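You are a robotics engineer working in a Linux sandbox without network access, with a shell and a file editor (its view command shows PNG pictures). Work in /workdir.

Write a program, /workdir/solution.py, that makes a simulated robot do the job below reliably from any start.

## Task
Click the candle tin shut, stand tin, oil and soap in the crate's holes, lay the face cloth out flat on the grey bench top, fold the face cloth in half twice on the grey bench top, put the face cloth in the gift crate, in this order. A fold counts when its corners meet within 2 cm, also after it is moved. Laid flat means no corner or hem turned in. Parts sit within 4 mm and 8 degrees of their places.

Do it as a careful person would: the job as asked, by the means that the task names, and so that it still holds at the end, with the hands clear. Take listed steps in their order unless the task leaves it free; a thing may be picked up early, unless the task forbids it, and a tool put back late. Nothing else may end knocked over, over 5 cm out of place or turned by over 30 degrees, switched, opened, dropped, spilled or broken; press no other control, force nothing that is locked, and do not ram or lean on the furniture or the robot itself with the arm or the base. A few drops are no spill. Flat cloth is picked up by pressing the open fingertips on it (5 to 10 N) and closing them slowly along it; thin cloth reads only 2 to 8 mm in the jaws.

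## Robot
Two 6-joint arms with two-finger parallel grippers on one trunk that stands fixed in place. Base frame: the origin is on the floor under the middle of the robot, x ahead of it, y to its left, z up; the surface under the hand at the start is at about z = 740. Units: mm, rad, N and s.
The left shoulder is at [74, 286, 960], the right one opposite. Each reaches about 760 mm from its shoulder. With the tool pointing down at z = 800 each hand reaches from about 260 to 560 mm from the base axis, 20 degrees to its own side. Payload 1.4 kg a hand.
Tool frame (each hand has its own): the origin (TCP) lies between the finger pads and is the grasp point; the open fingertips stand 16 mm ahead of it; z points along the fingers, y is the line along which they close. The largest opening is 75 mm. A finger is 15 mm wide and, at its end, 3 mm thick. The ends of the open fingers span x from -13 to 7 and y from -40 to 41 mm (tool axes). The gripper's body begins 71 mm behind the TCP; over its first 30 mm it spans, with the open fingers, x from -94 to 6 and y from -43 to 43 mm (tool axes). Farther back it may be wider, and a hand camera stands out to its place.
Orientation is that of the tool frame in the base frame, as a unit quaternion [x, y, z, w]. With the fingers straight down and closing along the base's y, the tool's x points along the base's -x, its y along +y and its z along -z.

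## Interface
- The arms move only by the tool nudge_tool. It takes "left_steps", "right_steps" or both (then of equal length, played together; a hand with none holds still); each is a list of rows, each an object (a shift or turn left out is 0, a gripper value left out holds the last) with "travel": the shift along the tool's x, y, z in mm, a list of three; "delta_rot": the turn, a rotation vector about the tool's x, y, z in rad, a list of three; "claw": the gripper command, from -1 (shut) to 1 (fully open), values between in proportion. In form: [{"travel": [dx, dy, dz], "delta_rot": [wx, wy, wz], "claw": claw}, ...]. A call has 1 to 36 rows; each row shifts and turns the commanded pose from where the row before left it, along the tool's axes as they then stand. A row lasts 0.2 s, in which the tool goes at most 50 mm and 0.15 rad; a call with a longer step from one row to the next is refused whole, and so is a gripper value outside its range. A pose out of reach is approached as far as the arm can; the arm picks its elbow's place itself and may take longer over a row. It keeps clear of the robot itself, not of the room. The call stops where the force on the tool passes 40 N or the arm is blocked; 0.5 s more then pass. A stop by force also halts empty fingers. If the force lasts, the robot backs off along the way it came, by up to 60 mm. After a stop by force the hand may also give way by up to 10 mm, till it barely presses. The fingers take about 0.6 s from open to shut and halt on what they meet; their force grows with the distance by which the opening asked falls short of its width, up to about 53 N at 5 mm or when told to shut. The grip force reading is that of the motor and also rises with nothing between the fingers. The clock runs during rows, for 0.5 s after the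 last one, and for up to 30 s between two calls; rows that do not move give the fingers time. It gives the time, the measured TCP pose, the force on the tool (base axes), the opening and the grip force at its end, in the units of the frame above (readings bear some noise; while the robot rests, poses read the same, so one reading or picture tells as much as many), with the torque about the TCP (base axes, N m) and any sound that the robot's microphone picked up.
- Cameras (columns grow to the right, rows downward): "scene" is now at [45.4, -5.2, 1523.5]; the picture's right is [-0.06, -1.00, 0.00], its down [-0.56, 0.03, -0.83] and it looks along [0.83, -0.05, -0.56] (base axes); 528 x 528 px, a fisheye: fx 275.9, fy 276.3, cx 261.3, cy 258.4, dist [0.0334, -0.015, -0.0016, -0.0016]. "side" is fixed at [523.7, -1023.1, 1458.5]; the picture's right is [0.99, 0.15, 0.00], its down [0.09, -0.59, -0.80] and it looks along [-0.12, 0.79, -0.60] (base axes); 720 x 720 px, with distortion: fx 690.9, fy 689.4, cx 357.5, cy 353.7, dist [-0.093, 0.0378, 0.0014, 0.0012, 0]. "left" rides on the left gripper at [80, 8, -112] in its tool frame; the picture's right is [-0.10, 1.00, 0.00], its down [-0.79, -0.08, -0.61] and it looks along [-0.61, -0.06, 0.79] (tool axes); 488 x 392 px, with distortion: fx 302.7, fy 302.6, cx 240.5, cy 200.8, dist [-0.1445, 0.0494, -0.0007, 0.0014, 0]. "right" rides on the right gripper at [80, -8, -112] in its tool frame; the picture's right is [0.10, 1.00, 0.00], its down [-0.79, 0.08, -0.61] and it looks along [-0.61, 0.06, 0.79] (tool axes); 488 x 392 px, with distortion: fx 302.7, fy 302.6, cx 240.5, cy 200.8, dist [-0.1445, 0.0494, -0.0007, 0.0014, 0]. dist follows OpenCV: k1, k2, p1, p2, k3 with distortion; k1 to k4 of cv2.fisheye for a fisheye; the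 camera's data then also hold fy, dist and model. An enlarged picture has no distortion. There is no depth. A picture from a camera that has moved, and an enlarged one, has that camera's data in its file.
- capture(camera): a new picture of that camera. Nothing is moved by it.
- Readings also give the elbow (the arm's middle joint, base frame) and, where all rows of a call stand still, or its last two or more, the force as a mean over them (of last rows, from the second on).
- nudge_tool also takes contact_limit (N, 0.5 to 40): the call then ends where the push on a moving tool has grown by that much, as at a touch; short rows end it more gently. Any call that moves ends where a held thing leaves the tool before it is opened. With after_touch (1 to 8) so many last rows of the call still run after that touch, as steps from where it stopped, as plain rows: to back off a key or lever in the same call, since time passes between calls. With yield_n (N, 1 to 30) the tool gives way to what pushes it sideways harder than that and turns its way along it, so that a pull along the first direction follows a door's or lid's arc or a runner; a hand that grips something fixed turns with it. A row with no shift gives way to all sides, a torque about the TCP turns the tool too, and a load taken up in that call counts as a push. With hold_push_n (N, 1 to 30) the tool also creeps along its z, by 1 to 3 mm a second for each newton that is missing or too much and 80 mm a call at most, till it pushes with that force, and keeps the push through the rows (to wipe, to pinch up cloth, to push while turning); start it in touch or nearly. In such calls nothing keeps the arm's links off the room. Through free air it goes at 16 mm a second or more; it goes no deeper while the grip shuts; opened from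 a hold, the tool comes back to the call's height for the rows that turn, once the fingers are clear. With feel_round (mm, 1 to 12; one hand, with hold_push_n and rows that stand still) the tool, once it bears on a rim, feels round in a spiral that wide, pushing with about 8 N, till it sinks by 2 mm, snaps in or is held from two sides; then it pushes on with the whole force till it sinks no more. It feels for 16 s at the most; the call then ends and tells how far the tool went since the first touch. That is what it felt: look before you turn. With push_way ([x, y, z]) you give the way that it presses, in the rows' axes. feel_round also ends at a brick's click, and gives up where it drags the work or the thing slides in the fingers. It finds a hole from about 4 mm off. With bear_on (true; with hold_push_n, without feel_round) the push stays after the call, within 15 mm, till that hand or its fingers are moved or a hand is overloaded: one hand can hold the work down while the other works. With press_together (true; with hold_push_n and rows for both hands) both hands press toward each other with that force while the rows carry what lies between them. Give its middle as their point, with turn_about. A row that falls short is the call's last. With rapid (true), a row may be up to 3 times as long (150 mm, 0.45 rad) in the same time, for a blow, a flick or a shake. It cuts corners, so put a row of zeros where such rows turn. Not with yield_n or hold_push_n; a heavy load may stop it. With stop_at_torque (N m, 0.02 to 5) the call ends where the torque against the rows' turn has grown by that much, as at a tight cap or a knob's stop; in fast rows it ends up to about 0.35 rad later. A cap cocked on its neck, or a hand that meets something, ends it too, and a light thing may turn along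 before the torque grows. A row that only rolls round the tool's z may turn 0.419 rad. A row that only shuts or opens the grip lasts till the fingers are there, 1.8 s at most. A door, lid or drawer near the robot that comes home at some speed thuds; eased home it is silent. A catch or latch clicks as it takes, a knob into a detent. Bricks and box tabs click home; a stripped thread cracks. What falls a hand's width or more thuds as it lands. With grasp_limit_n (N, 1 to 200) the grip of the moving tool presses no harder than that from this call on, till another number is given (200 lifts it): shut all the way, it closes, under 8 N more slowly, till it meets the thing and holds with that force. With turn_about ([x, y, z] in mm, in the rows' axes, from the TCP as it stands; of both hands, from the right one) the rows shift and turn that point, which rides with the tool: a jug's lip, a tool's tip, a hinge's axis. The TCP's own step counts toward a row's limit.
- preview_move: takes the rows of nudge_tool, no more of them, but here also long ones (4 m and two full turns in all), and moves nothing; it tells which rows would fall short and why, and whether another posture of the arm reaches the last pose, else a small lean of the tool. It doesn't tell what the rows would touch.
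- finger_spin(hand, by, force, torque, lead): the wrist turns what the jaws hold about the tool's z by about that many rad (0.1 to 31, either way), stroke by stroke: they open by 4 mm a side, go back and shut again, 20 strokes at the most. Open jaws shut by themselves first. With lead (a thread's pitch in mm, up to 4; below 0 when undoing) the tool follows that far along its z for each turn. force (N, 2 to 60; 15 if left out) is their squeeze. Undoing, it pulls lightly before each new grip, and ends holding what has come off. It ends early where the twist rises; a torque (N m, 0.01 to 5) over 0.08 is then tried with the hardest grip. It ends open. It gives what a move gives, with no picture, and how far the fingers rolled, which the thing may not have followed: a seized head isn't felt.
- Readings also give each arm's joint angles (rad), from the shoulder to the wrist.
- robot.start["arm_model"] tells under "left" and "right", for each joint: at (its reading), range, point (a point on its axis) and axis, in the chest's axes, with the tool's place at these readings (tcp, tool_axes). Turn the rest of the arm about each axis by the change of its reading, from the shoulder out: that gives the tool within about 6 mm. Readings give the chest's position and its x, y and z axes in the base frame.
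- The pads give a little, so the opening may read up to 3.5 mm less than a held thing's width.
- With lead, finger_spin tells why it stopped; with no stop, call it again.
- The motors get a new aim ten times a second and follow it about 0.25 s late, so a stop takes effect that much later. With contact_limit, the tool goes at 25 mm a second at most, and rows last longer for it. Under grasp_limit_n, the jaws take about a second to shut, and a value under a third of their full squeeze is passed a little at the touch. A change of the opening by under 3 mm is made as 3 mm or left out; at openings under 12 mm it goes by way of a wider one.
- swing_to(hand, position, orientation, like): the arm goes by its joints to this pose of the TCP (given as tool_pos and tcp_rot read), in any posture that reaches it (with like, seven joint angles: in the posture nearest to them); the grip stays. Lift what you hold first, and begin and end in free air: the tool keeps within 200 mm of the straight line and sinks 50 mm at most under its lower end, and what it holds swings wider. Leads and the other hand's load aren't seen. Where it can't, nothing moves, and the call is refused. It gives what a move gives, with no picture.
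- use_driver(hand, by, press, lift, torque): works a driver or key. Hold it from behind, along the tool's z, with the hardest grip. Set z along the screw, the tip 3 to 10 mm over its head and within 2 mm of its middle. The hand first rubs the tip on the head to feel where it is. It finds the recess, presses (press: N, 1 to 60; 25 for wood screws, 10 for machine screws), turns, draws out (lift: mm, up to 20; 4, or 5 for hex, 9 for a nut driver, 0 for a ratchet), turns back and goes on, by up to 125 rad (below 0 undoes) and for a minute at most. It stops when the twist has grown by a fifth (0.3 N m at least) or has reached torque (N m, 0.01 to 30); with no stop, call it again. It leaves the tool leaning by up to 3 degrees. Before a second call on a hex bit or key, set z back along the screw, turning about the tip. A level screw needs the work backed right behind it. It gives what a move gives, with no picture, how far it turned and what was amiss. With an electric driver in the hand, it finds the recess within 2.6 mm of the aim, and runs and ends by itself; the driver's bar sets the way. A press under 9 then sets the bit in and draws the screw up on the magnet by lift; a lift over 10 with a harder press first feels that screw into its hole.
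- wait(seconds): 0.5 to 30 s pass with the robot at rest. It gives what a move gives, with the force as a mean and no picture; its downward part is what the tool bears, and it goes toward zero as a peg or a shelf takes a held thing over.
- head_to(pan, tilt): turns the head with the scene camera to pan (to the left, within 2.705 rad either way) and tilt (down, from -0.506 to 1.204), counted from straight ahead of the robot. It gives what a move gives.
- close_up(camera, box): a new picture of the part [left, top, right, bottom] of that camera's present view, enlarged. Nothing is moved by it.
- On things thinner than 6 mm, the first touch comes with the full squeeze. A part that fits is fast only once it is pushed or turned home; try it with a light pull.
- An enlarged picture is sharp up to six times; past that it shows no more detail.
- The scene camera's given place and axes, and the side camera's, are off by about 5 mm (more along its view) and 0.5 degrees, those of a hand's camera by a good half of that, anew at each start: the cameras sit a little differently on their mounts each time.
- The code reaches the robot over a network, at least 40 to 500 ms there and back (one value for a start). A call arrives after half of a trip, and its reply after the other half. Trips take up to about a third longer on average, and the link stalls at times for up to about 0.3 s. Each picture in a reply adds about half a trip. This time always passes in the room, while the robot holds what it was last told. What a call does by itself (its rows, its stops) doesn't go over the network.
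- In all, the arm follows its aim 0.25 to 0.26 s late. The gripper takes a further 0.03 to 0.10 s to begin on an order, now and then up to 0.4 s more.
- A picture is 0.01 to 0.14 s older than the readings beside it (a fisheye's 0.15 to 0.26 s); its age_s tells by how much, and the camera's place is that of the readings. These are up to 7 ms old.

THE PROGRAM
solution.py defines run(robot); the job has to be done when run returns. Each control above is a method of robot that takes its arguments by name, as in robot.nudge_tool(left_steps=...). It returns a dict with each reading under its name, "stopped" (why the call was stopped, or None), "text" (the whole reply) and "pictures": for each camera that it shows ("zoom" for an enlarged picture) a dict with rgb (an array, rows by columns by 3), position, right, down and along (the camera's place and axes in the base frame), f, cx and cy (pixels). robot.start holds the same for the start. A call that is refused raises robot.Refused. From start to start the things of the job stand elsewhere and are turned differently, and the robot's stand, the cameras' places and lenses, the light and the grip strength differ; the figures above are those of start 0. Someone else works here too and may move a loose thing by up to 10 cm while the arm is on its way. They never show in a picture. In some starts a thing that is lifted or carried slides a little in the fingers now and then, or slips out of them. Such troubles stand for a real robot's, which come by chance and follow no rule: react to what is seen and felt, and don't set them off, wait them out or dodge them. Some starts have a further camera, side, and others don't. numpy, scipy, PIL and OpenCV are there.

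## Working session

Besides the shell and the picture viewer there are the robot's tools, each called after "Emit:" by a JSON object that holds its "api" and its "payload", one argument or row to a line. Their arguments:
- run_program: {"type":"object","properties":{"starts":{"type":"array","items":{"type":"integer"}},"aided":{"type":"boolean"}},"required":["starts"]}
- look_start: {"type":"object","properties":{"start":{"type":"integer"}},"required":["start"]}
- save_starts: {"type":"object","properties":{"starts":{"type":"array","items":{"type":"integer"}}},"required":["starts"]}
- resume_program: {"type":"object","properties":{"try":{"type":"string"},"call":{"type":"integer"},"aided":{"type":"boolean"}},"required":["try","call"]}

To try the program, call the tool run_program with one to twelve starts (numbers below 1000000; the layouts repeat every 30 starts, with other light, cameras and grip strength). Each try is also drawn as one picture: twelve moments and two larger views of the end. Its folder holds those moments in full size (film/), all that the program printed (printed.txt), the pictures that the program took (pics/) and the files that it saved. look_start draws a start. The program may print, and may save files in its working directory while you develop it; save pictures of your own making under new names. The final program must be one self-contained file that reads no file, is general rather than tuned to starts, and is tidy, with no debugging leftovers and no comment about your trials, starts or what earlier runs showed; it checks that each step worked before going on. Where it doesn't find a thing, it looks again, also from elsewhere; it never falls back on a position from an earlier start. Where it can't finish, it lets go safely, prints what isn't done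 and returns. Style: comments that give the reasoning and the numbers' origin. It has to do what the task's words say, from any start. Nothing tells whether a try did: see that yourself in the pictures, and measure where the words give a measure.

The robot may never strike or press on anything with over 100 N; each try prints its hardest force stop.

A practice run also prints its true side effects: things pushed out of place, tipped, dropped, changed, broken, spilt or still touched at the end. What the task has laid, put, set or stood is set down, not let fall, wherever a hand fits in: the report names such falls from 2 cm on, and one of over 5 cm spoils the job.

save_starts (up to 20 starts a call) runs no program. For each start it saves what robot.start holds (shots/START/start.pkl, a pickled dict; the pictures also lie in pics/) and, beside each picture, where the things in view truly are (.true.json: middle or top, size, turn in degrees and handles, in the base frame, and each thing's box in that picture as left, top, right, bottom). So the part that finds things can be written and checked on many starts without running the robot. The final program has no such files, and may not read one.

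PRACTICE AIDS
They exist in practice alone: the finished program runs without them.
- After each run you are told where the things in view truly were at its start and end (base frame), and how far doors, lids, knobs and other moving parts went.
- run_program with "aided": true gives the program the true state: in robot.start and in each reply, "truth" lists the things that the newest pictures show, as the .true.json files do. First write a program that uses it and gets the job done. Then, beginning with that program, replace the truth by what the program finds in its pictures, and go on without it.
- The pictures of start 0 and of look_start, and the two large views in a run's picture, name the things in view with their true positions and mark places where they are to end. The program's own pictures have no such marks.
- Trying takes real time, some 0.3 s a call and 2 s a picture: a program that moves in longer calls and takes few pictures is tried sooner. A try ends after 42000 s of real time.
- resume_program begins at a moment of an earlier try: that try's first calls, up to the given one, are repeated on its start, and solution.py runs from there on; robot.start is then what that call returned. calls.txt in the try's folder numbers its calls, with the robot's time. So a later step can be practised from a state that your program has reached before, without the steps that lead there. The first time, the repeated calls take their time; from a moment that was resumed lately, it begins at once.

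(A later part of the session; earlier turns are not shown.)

```bash
cd /workdir; ls; wc -l src/*; ls runs | tail -20
```

```text
dbg
dev
pics
runs
shots
solution.py
src
start0
   263 src/10_geometry.py
    93 src/15_things.py
   313 src/20_camera.py
   331 src/30_robot.py
   173 src/40_survey.py
   163 src/45_finding.py
   322 src/50_placing.py
   135 src/52_crate.py
   206 src/55_cloth_sight.py
   266 src/60_cloth_moves.py
   178 src/65_laying.py
   214 src/70_folding.py
   155 src/80_job.py
  2812 total
035_start49
035_start53
035_start57
035_start65
036_start0
036_start3
037_start62
037_start66
037_start68
037_start72
037_start73
037_start79
037_start80
037_start82
037_start84
037_start85
037_start88
037_start95
038_start80
039_start80
```

```bash
cd /workdir; cat src/50_placing.py src/80_job.py
```

```text
# -------------------------------------------------- moving the small things
# How high on each thing the fingertips reach. On the tin and the bottle they stay above the
# crate's rim when these stand in their holes, and on the soap above the block.
GRIP_HEIGHT = {LID: 2.5, OPEN_TIN: 20.0, TIN: 38.0, OIL: 36.0, SOAP: 20.5}
TILTS = np.array([0, 0.15, 0.3, 0.42, 0.54, 0.65, 0.75, 0.84, 0.92, 1.0])
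SQUEEZE = 45.0                      # holds against a push of about 22 N
IN_HAND = np.array([3, 3, 3, 0.02, 0.03, 0.03])     # how a thing may shift in the fingers

# The arm, its TCP's pose in the thing's frame as it takes it and as it sets it down, and the target.
Transfer = namedtuple("Transfer", "arm take give target cost")


def grips_on(thing, askew=False):
    """TCP poses in a thing's frame, by tilt and azimuth, with the lowest part of the fingertips on
    its axis. A cube that is taken askew turns its faces to the jaws as they shut."""
    azimuths = np.arange(4) * np.pi / 2 if thing.square and not askew else np.arange(24) * np.pi / 12
    R = tool(azimuths, TILTS[:, None])
    edge = np.minimum(TILTS / 0.7, 0.7)[:, None, None]
    return pose(UP * (GRIP_HEIGHT[thing] + 6 * (1 - edge) * abs(R[..., 2:, 0])) - FINGERTIP * R[..., 2] - 6 * edge * R[..., 0], R)


def backed(T, by, up=0.0):
    """A hand's pose drawn back along its fingers, and raised."""
    return shifted(T, up * UP - by * T[..., :3, 2])


def hovering(T, thing):
    """The pose from which a hand looks at a thing before it takes it at T."""
    return backed(T, thing.height - GRIP_HEIGHT[thing] + 32, 12)


def grip_costs(rig, arm, T, opening, but):
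    """What it costs to have a hand at the poses T, and a little above and behind; infinite where
    the arm doesn't reach or touches something."""
    slack = np.minimum(arm.slack(T), np.minimum(arm.slack(backed(T, 0, 35)), arm.slack(backed(T, 55, 25))))
    cost, within = np.full(slack.shape, np.inf), slack > 0.04
    if within.any():
        hand, T = hand_spheres(arm.side, opening), T[within]
        solids = rig.things(but) + rig.cloth + [rig.wall()]
        room = np.min([rig.room(arm, T, opening, rig.other(arm).rest, solids),
                       gap(moved_spheres(backed(T, 30, 8), hand), solids),
                       arm.leeway(backed(T, 0, 10)), arm.leeway(backed(T, 50, 12)),
                       gap(moved_spheres(T, hand[hand[:, 2] < -20]), rig.furniture()) - 2], 0)
        cost[within] = np.where(room > 1.5, np.maximum(10 - room, 0) / 20 + 1.5 * np.maximum(0.3 - slack[within], 0), np.inf)
    return cost


def plan_transfer(rig, thing, targets, costs=(0.0,), start=None, askew=False, most_tilt=1.0):
    """The cheapest Transfer of a thing, from its place or from `start`, to one of the targets, or
    None. An upright hand is the stiffest, so tilt costs."""
    takes, gives, plans = grips_on(thing, askew), grips_on(thing), []
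    start, width = rig.places[thing] if start is None else start, 2 * thing.radius
    for arm in rig.arms:
        taking = grip_costs(rig, arm, start @ takes, min(width * (1 + 0.35 * askew) + 14, WIDE_OPEN), [thing])
        taking += np.where(abs((start @ takes)[..., 2, 1]) < 0.1, 0, np.inf)        # the jaws stay level
        if askew:
            taking += np.array([0, 0.1, 0.4, np.inf, 0.4, 0.1] * 4)
        for target, extra in zip(targets, costs) if np.isfinite(taking.min()) else ():
            giving = grip_costs(rig, arm, target @ gives, width + 7, [thing] + [OPEN_TIN] * (thing is LID))
            total = np.where(TILTS <= most_tilt, TILTS, np.inf) + taking.min(1) + giving.min(1) + extra
            k = np.argmin(total)
            plans.append(Transfer(arm, takes[k, np.argmin(taking[k])], gives[k, np.argmin(giving[k])], target, total[k]))
    return min([plan for plan in plans if np.isfinite(plan.cost)], key=lambda plan: plan.cost, default=None)


def plan_move(rig, thing, towards, avoid=()):
    """A Transfer of a thing to a free spot of the bench, in the head's sight and near a point."""
    grid = np.stack(np.meshgrid(*[np.arange(50 - half, half - 45, 25) for half in BENCH]), -1).reshape(-1, 2)
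    spots = apply(rig.bench, at_height(grid, 10))
    room = distance(spots, rig.things(but=[thing]) + rig.cloth + list(avoid)) - thing.radius
    costs = norm(spots[:, :2] - towards[:2]) / 300 + np.maximum(60 - room, 0) / 50
    costs += np.maximum(np.min([norm((spots - arm_base(side))[:, :2]) for side in (1, -1)], 0) - 450, 0) / 150
    best = [k for k in np.argsort(costs) if room[k] > 22 and distance(spots[k] + 120 * UP, OWN_BODY) > 90][:60:6]
    targets = [standing(spots[k], bearing(spots[k] - arm_base(np.sign(spots[k, 1]) or 1))) for k in best]
    return plan_transfer(rig, thing, targets, costs[best]) or thing.square and plan_transfer(
        rig, thing, targets, costs[best], askew=True) or None


def settle(rig, arm, T, **options):
    """Goes to a pose, and then takes out what the soft joints have left."""
    return rig.move({arm: T}, 20, **options) or norm((T - arm.T)[:3, 3]) > 0.4 and rig.move({arm: T})


def take(rig, thing, plan):
    """Looks at a thing from just above, grips it and lifts it."""
    arm, width, known = plan.arm, 2 * thing.radius, rig.places[thing]
    opening = min(width * (1.35 if thing.square else 1) + 16, WIDE_OPEN)
    rig.travel({arm: hovering(known @ plan.take, thing), rig.other(arm): rig.other(arm).rest}, WIDE_OPEN)
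    fit = locate(rig, rig.hand_close_view(arm, apply(known, thing.middle), 75), thing, [known], 20, 4)
    if fit is None or norm((fit.T - known)[:3, 3]) > 16:
        del rig.places[thing]
        raise Trouble(f"the {thing.name} is not where it was")
    rig.places[thing] = T = fit.T if thing.square or lean_of(known) > 0.6 else pose(fit.T[:3, 3], known[:3, :3])
    rig.move({arm: backed(T @ plan.take, thing.height - GRIP_HEIGHT[thing] + 8, 3)}, 20, opening)
    if settle(rig, arm, T @ plan.take, contact_limit=8):
        rig.move({arm: hovering(T @ plan.take, thing)}, 20)
        raise Trouble(f"the fingers met something on their way to the {thing.name}")
    rig.still([arm], [-1, None], grasp_limit_n=SQUEEZE)
    log("gripped", thing.name, arm.opening, "off", (inv(arm.T) @ T @ plan.take)[:3, 3], arm.force)  #D
    if abs(arm.opening + 1.5 - width) > 4:
        release(rig, arm, thing)
        raise Trouble(f"the {thing.name} is not squarely in the fingers")
    # The jaws centre it, and its own turn no longer matters: it counts as held the way it is to be set down.
    arm.held, arm.grip = thing, inv(arm.T) @ rig.places.pop(thing) @ plan.take @ inv(plan.give)
    arm.grip[1, 3] = 0.0
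    arm.grip[:3, :3] = plan.give[:3, :3].T
    rig.move({arm: [backed(arm.T, 0, 10), backed(arm.T, 15, 35)]}, 15)
    check_hold(rig, arm)


def release(rig, arm, thing):
    """Opens the fingers just clear of a thing and draws them back."""
    arm.held = None
    rig.still([arm], [claw_for(max(arm.opening + 1.5, 2 * thing.radius) + 7), None], grasp_limit_n=200)
    T = arm.T
    if rig.move({arm: [backed(T, 12, 8), hovering(T, thing)]}, 15):
        rig.move({arm: backed(T, 12, thing.height + 15)}, 15)


def check_hold(rig, arm):
    """Measures how the thing sits in the fingers, where it may have slid or swung."""
    thing, T = arm.held, arm.T @ arm.grip
    if arm.opening < 2 * thing.radius - 6:
        raise Trouble(f"the {thing.name} slipped out of the fingers")
    view = rig.hand_close_view(arm, apply(T, thing.middle), 62)
    if thing is LID and OPEN_TIN in rig.places:     # copper before copper shows no outline
        view.screens += [apply(rig.places[OPEN_TIN], 1.15 * hull) for hull in OPEN_TIN.hulls]
    evidence, spread = evidence_for(rig, view, thing), IN_HAND * (1, 1, 1, 1, 1, thing.square)
    fit = max([fit_edges(view, thing, T, spread, (), None, 2.5), fit_edges(view, thing, T, spread, (), evidence, 13),
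               fit_edges(view, thing, T, spread * (3, 1, 3, 1, 5, 1), (), evidence, 20)],
              key=lambda fit: fit.share - 0.015 * norm((fit.T - T)[:3, 3]) - lean_of(inv(T) @ fit.T))
    log("hold", thing.name, fit.share, "shift", (fit.T - T)[:3, 3], "lean", np.degrees(lean_of(fit.T)), np.sqrt(np.diag(fit.covariance))[:3])  #D
    if fit.share > 0.35:
        arm.grip = inv(arm.T) @ fit.T


def sight_seat(rig, arm, base):
    """Measures the crate or the open tin, with the held thing just above it. Gives the small move
    from where it is known to be to where this hand sees it."""
    known, others = rig.places[base], rig.things(but=[base])
    spot = seat_of(rig, arm.held)[:3, 3] if base is CRATE else apply(known, base.middle)
    view = rig.hand_close_view(arm, spot, 130 if base is CRATE else 60)
    view.screens += arm.held.bodies(arm.T @ arm.grip)
    if base is CRATE:
        fit = fit_edges(view, base, snap_edges(view, base, known, others, 10), PLACED, others, None, 4)
    else:
        fit = locate(rig, view, base, [known], 14, 3)
    if fit is None or fit.share < 0.45:
        raise Trouble(f"the {base.name} is not where it was")
    seen = fit.T if base is CRATE else pose(fit.T[:3, 3], known[:3, :3])
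    log("seat", base.name, fit.share, "shift", apply(seen @ inv(known), spot) - spot, np.degrees([yaw_of(fit.T) - yaw_of(known), lean_of(fit.T)]))  #D
    return seen @ inv(known)


def leading(T, push):
    """The aim at which a hand stays at T while it pushes straight down with so many newtons. Its
    wrist is soft, so a tilted hand would else shove the work away along its fingers."""
    lead = 2.3 * push * T[..., 2:3, 2] * T[..., :3, 2] * (1, 1, 0)
    return pose(T[..., :3, 3] + lead, rotmat(np.cross(lead, UP) / 240) @ T[..., :3, :3])


def push_down(rig, arm, push, rows, before=0.0):
    """Lowers a hand till it pushes with a force, or changes its push from what it was before."""
    T = arm.T
    track = between(T, leading(T, push - before), 4)[np.minimum(np.arange(rows), 3)]
    rig.play({arm: track}, hold_push_n=push, push_way=downward([arm]))
    log("pushed", push, (arm.T - T)[:3, 3], arm.force, rig.heard)  #D


def set_down(rig, arm, target):
    """Stands the held thing on the bench and lets go."""
    thing = arm.held
    rig.travel({arm: backed(target @ inv(arm.grip), 10, 30)})
    check_hold(rig, arm)
    rig.move({arm: backed(target @ inv(arm.grip), 0, 9)}, 10, contact_limit=12)
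    push_down(rig, arm, 2.0, 7)
    rig.places[thing] = standing((arm.T @ arm.grip)[:2, 3], yaw_of(arm.T @ arm.grip))
    release(rig, arm, thing)


def give_up_hold(rig, arm, back):
    """After trouble: puts what the hand still holds back at the place that it came from."""
    if arm.held and arm.opening > 2 * arm.held.radius - 6:
        rig.move({arm: backed(arm.T, 10, 25)}, 12)
        set_down(rig, arm, back)
    elif arm.held:
        arm.held = None
        rig.still([arm], [1, None], grasp_limit_n=200)


def carry_to(rig, thing, plan, deliver):
    """Takes a thing and has `deliver` set it down; it is put back if that fails."""
    back = standing(rig.places[thing][:2, 3], yaw_of(rig.places[thing] @ plan.take @ inv(plan.give)))
    log("transfer", thing.name, plan.arm.name, fmt(rig.places[thing] @ plan.take), "->", fmt(plan.target @ plan.give), plan.cost)  #D
    try:
        take(rig, thing, plan)
        deliver(rig, plan.arm, plan.target)
    finally:
        give_up_hold(rig, plan.arm, back)


def move_thing(rig, thing, towards, avoid=()):
    plan = plan_move(rig, thing, towards, avoid)
    if plan is None:
        raise NoWay(f"no hand can move the {thing.name}")
    carry_to(rig, thing, plan, set_down)


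def entries(rig, arm, target, mouth):
    """Ways into a seat whose mouth lies so far above the target, the easiest first. Its play is
    under 1 mm, less than the arm's error. So the thing is tipped, and its low edge is let down 4 mm
    clear of the rim, swept against it, righted, and eased off it again. The soft wrist takes up
    what the sweep goes too far. The arm errs most along its reach, so that is the way to sweep."""
    thing, ways = arm.held, []
    slant, outward = np.sqrt(2) if thing.square else 1.0, bearing(target[:3, 3] - arm_base(arm.side))
    reach, tip = slant * thing.radius, 0.21 if thing is OIL else 0.16
    corners = yaw_of(target) + np.pi / 4 + np.arange(4) * np.pi / 2
    for angle in corners if thing.square else outward + np.arange(8) * np.pi / 4:
        low = at_height(heading(angle), 0)
        sweep = -low if thing is LID else low       # a lid goes round its neck
        keys = [(-4 * slant, 4, tip), (8, 4, tip), (6, 4, 0), (-5, 4, 0), (0, 4, 0), (-4, -6, tip), (0, -8, tip)]
        way = np.array([pose(target[:3, 3] + reach * low + out * sweep + (mouth + up) * UP, rotmat(lean * np.cross(UP, low)))
                        @ pose(-reach * low, target[:3, :3]) @ inv(arm.grip) for out, up, lean in keys])
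        hand = moved_spheres(way, hand_spheres(arm.side, arm.opening))
        room = min(gap(hand, rig.things(but=[OPEN_TIN]) + rig.furniture()).min(), arm.leeway(way).min() + 2, 6)
        ease = min(room / 6, arm.slack(way).min() / 0.12)
        if ease > 0:
            ways.append((ease + 0.3 * np.cos(2 * (angle - outward)) + 0.05 * sweep[:2] @ heading(outward), way[:5]))
    ways.sort(key=lambda pair: -pair[0])
    return [way for _, way in ways[:4]] or [backed(target @ inv(arm.grip), 0, mouth + 4)[None].repeat(5, 0)]


def put_in(rig, arm, base, target, mouth):
    """Sets the held thing into its seat on the crate or the open tin. Both are measured in the same
    hand's pictures, so that the arm's errors drop out. The joints have some play, so a correction
    is checked by another look. Gives the target as seen."""
    for attempt in range(4):
        over = backed(target @ inv(arm.grip), 45, mouth + 10)
        if attempt:
            rig.move({arm: [backed(arm.T, 0, 24), over]}, 15)
        else:
            rig.travel({arm: over})
        check_hold(rig, arm)
        seen = sight_seat(rig, arm, base) @ target
        ways = entries(rig, arm, seen, mouth)
        way = ways[attempt % len(ways)]
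        rig.move({arm: [backed(way[0], 4, 14), way[0]]}, 12)
        for _ in range(3 * (base is CRATE)):
            better = sight_seat(rig, arm, base) @ target
            way, seen = better @ inv(seen) @ way, better
            aside = at_height(heading(bearing(way[0, :3, 3] - arm_base(arm.side)) + np.pi / 2), 0)
            miss = (way[0] - arm.T)[:3, 3] @ aside
            log("  aim", (way[0] - arm.T)[:3, 3], miss)  #D
            if abs(miss) < 1.3:
                break
            rig.move({arm: shifted(arm.T, miss * aside)})
        way = leading(shifted(way, UP * (arm.T - way[0])[2, 3]), 3.0)
        keys = [arm.T, *way[[0, 0, 1, 2, 3, 4, 4]]]
        track = np.concatenate([between(A, B, n) for A, B, n in zip(keys, keys[1:], (1, 4, 7, 5, 8, 3, 3))])
        rig.play({arm: track}, hold_push_n=3.0, push_way=downward([arm]))
        log("entered", arm.held.name, len(ways), np.degrees(tool_angles(way[0, :3, :3]) - tool_angles(way[-1, :3, :3])), (arm.T @ arm.grip - seen)[:3, 3], np.degrees(lean_of(arm.T @ arm.grip)), arm.force)  #D
        if (arm.T @ arm.grip - seen)[2, 3] < 7:
            return seen
    raise Trouble(f"the {arm.held.name} did not go into its place")


def insert(rig, arm, target):
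    """Stands the held thing in its hole, and looks that it is there."""
    thing = arm.held
    seen = put_in(rig, arm, CRATE, target, CRATE.BLOCK_TOP - CRATE.FLOOR)
    release(rig, arm, thing)
    view, others = rig.hand_close_view(arm, apply(seen, thing.middle), 62), rig.things(but=[CRATE])
    others += CRATE.solids(seen @ inv(target) @ rig.places[CRATE])
    fit = max([fit_edges(view, thing, seen, PLACED / 2, others, evidence, window)
               for evidence, window in ((None, 4), (evidence_for(rig, view, thing), 13))], key=lambda fit: fit.share)
    log("seated", thing.name, fit.share, (fit.T - seen)[:3, 3], np.degrees(lean_of(fit.T)))  #D
    if fit.share < 0.3 or norm((fit.T - seen)[:3, 3]) > 11:
        raise Trouble(f"the {thing.name} is not seen standing in its hole")
    rig.places[thing] = target


def push_home(rig, arm, before, pushes):
    """Pushes with one force after the other till a click is heard, and takes the push off again."""
    for push in pushes:
        if "snap" not in rig.heard:
            push_down(rig, arm, push, 10, before)
            before = push
    push_down(rig, arm, 1.0, 7, before)
    return "snap" in rig.heard


def put_lid_on(rig, arm, target):
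    """Sets the held lid on the tin, and pushes it home as hard as the fingers hold it."""
    rig.heard = ""
    put_in(rig, arm, OPEN_TIN, target, OPEN_TIN.height - LID_SEAT)
    rig.lid_on, rig.tin_shut = True, push_home(rig, arm, 3.0, (11, 19))
    rig.places[TIN] = rig.places.pop(OPEN_TIN)
    release(rig, arm, LID)


def press_lid(rig):
    """Presses the middle of the lid with the shut fingers, harder and harder, till it clicks."""
    known, presses = rig.places[TIN], shifted(grips_on(LID), UP * (TIN.height - GRIP_HEIGHT[LID]))
    costs = np.array([grip_costs(rig, arm, known @ presses, WIDE_OPEN, [TIN]) + TILTS[:, None] for arm in rig.arms])
    if not np.isfinite(costs.min()):
        raise NoWay("no hand can press on the lid")
    k, tilt, azimuth = np.unravel_index(np.argmin(costs), costs.shape)
    arm, press = rig.arms[k], presses[tilt, azimuth]
    rig.travel({arm: backed(known @ press, 25, 12), rig.other(arm): rig.other(arm).rest}, WIDE_OPEN)
    fit = locate(rig, rig.hand_close_view(arm, apply(known, TIN.middle), 75), TIN, [known], 20, 4)
    if fit is None:
        del rig.places[TIN]
        raise Trouble("the tin is not where it was")
    T = pose(fit.T[:3, 3], known[:3, :3]) @ press
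    rig.move({arm: backed(T, 0, 12)}, 20, 0.0, rest=2)
    push_down(rig, arm, 4.0, 8)
    rig.tin_shut = push_home(rig, arm, 4.0, (19, 25, 30))
    rig.move({arm: [backed(T, 0, 14), backed(T, 25, 16)]}, 15)
    if not rig.tin_shut:
        raise Trouble("the lid did not click")


# ------------------------------------------------------------------ the job

def loose_things(rig):
    return [OIL, SOAP] + ([TIN] if rig.lid_on else [OPEN_TIN, LID])


def cloth_is_near(rig):
    return distance(cloth_points(rig), rig.things()).min() < 200


def clear_cloth(rig):
    """Carries the cloth away from the crate and the small things, lifting it straight up from them."""
    outline = look_at_cloth(rig)
    try:
        home = apply(flat_sites(rig)[0][0], (135, 0, 0))[:2]
    except Trouble:
        home = apply(rig.bench, (0, 250, 0))[:2]
    corners = sorted(outline.corners, key=lambda c: rig.chance.normal(0, 0.3) - c.merit)[:5]
    for clearance, corner in product((80, 45, 22), corners):
        carry = plan_corner_lay(rig, corner, home, 0.0, clearance)
        if carry:
            log_carry(carry)  #D
            return carry.run().let_go(APART)
    raise Trouble("the cloth cannot be moved out of the way")


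def cover_tin(rig):
    """Puts the lid on the tin; or first brings the one that is the harder to reach nearer."""
    places = {LID: rig.places[LID], OPEN_TIN: shifted(rig.places[OPEN_TIN], UP * LID_SEAT)}
    plan = plan_transfer(rig, LID, [places[OPEN_TIN]], most_tilt=0.45)
    if plan and plan.cost < 0.75:
        return carry_to(rig, LID, plan, put_lid_on)
    aloft = {thing: shifted(T, UP * 80) for thing, T in places.items()}
    plans = {LID: plan_transfer(rig, LID, [aloft[LID]]),
             OPEN_TIN: plan_transfer(rig, LID, [places[OPEN_TIN]], start=aloft[OPEN_TIN])}
    easy, hard = sorted(places, key=lambda thing: plans[thing].cost if plans[thing] else np.inf)
    move_thing(rig, hard, at_height([350, np.clip(places[easy][1, 3], -300, 300)], 0))


def stand_in_hole(rig, thing):
    """Puts a thing in its hole; or first nearer to the hand that reaches the hole; or slides the
    crate so that its holes come within reach. Tilted by more than 31 degrees, a hand's camera is
    too low to see a hole well."""
    seat = seat_of(rig, thing)
    side = min((1, -1), key=lambda side: norm(seat[:3, 3] - arm_base(side)))
    handy = arm_base(side) + 330 * unit(seat[:3, 3] - arm_base(side))
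    start = standing(handy, bearing(handy - arm_base(side)), TABLE + 100)
    holes = [HOLES[other.name] for other in (TIN, OIL, SOAP) if not is_seated(rig, other)]
    for tilt in (0.55, 0.65, 1.0):
        plan, fresh = [plan_transfer(rig, thing, [seat], start=T, most_tilt=tilt) for T in (None, start)]
        if plan and (not fresh or plan.cost < fresh.cost + 0.6):
            return carry_to(rig, thing, plan, insert)
        if fresh:
            return move_thing(rig, thing, handy)
        goals = nearby_crates(rig)
        costs = beyond_reach(goals, holes, 560) / 25 + np.minimum(room_costs(rig, goals), 5) / 2
        if beyond_reach(rig.places[CRATE], holes, 560) > 20 and plan_drag(rig, goals, costs):
            return slide_crate(rig, goals, costs)
    raise NoWay(f"no hand can stand the {thing.name} in its hole")


def fill_crate(rig):
    """Shuts the tin and stands the three things in their holes. Each round looks afresh and does
    the next thing that is needed, so whatever went wrong or was moved is simply done again. Where
    that leads nowhere, the cloth is taken to be in the way."""
    failures = setbacks = 0
    for _ in range(30):
        blocked, missing = isinstance(rig.trouble, NoWay) or failures % 3 == 2, []
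        with rig.attempt():
            missing = look_round(rig, loose_things(rig))
            todo = [thing for thing in (TIN, OIL, SOAP) if not is_seated(rig, thing)]
            if not todo:
                return
            if missing or blocked and cloth_is_near(rig):
                clear_cloth(rig)
            elif not rig.lid_on:
                cover_tin(rig)
            elif not rig.tin_shut:
                press_lid(rig)
            else:
                stand_in_hole(rig, todo[0])
        failures = failures + 1 if rig.trouble else 0
        setbacks += bool(rig.trouble) + 2 * bool(missing)
        budget()  #D
        if setbacks > 14:
            break
    raise rig.trouble or Trouble(f"the {missing[0].name} is nowhere to be seen" if missing else "nothing helped")


def room_costs(rig, crates):
    """For each pose of the crate, what it costs to fold the cloth beside it and to reach its bay."""
    sites, costs = flat_sites(rig, but=rig.places)
    spots = apply(sites[::4], np.vstack([HEMS[::2], at_height([(325, -150), (325, 0), (325, 150)], 10)]))
    gaps = [(abs(apply(inv(crates), points)[..., :2]) - (CRATE.X, CRATE.Y)).max(-1).min(-1) for points in spots]
    folding = np.where(np.less(gaps, 35), np.inf, costs[::4, None] + np.maximum(np.subtract(70, gaps), 0) / 30).min(0)
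    return folding + beyond_reach(crates, [BAY], 500) / 20


def make_room(rig):
    """Slides the crate if it stands where the cloth has to be folded, or its bay is out of reach.
    Where no good place can be reached, the cloth is moved out of the way, and a poorer one will do."""
    cleared = False
    for _ in range(5):
        blocked = isinstance(rig.trouble, NoWay) and not cleared
        with rig.attempt():
            look_round(rig, [])
            goals = np.concatenate([rig.places[CRATE][None], nearby_crates(rig)])
            costs = room_costs(rig, goals)
            log("room", costs[0], costs.min())  #D
            if costs[0] < costs.min() + 2.5:
                return
            good, better = (np.where(costs < min(costs[0] - 1.5, costs.min() + margin), costs, np.inf) for margin in (2, 6))
            if blocked:
                cleared = True
                clear_cloth(rig)
            elif not cleared or plan_drag(rig, goals, better):
                slide_crate(rig, goals, better if cleared else good)
            else:
                return


def pack_cloth(rig):
    """Lays the cloth flat, folds it twice and puts it in the crate. If its corners are not seen to
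    meet, all that is done again; each time a little less certainty is asked for."""
    for wanted in (0.8, 0.8, 0.7, 0.7, 0.6, 0.6, 0.5, 0.4):
        misplaced = isinstance(rig.trouble, NoWay)
        with rig.attempt():
            make_room(rig)
            stack = fold_again(rig, fold_once(rig, lay_flat(rig, misplaced)))
            stack = check_fold(rig, stack, (0, 0, 1, 1), wanted)
            check_fold(rig, stow(rig, stack), (1, 1, 1, 1), wanted)
            return
    raise rig.trouble


def run(robot):
    rig = Rig(robot)
    steps = [(survey, "finding the bench and the crate"),
             (fill_crate, "shutting the tin and standing tin, oil and soap in the crate"),
             (pack_cloth, "laying the cloth flat, folding it twice and putting it in the crate")]
    for k, (step, _) in enumerate(steps):
        with rig.attempt():
            step(rig)
        if rig.trouble:
            print(f"Stopped, as {rig.trouble}. Not done:", "; ".join(words for _, words in steps[k:]))
            break
    if rig.crate_home is not None:
        with rig.attempt():
            restore_crate(rig)
        if rig.trouble:
            print("Not done: sliding the crate back to its place")
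    with rig.attempt():
        rig.travel({arm: arm.rest for arm in rig.arms}, WIDE_OPEN)
```

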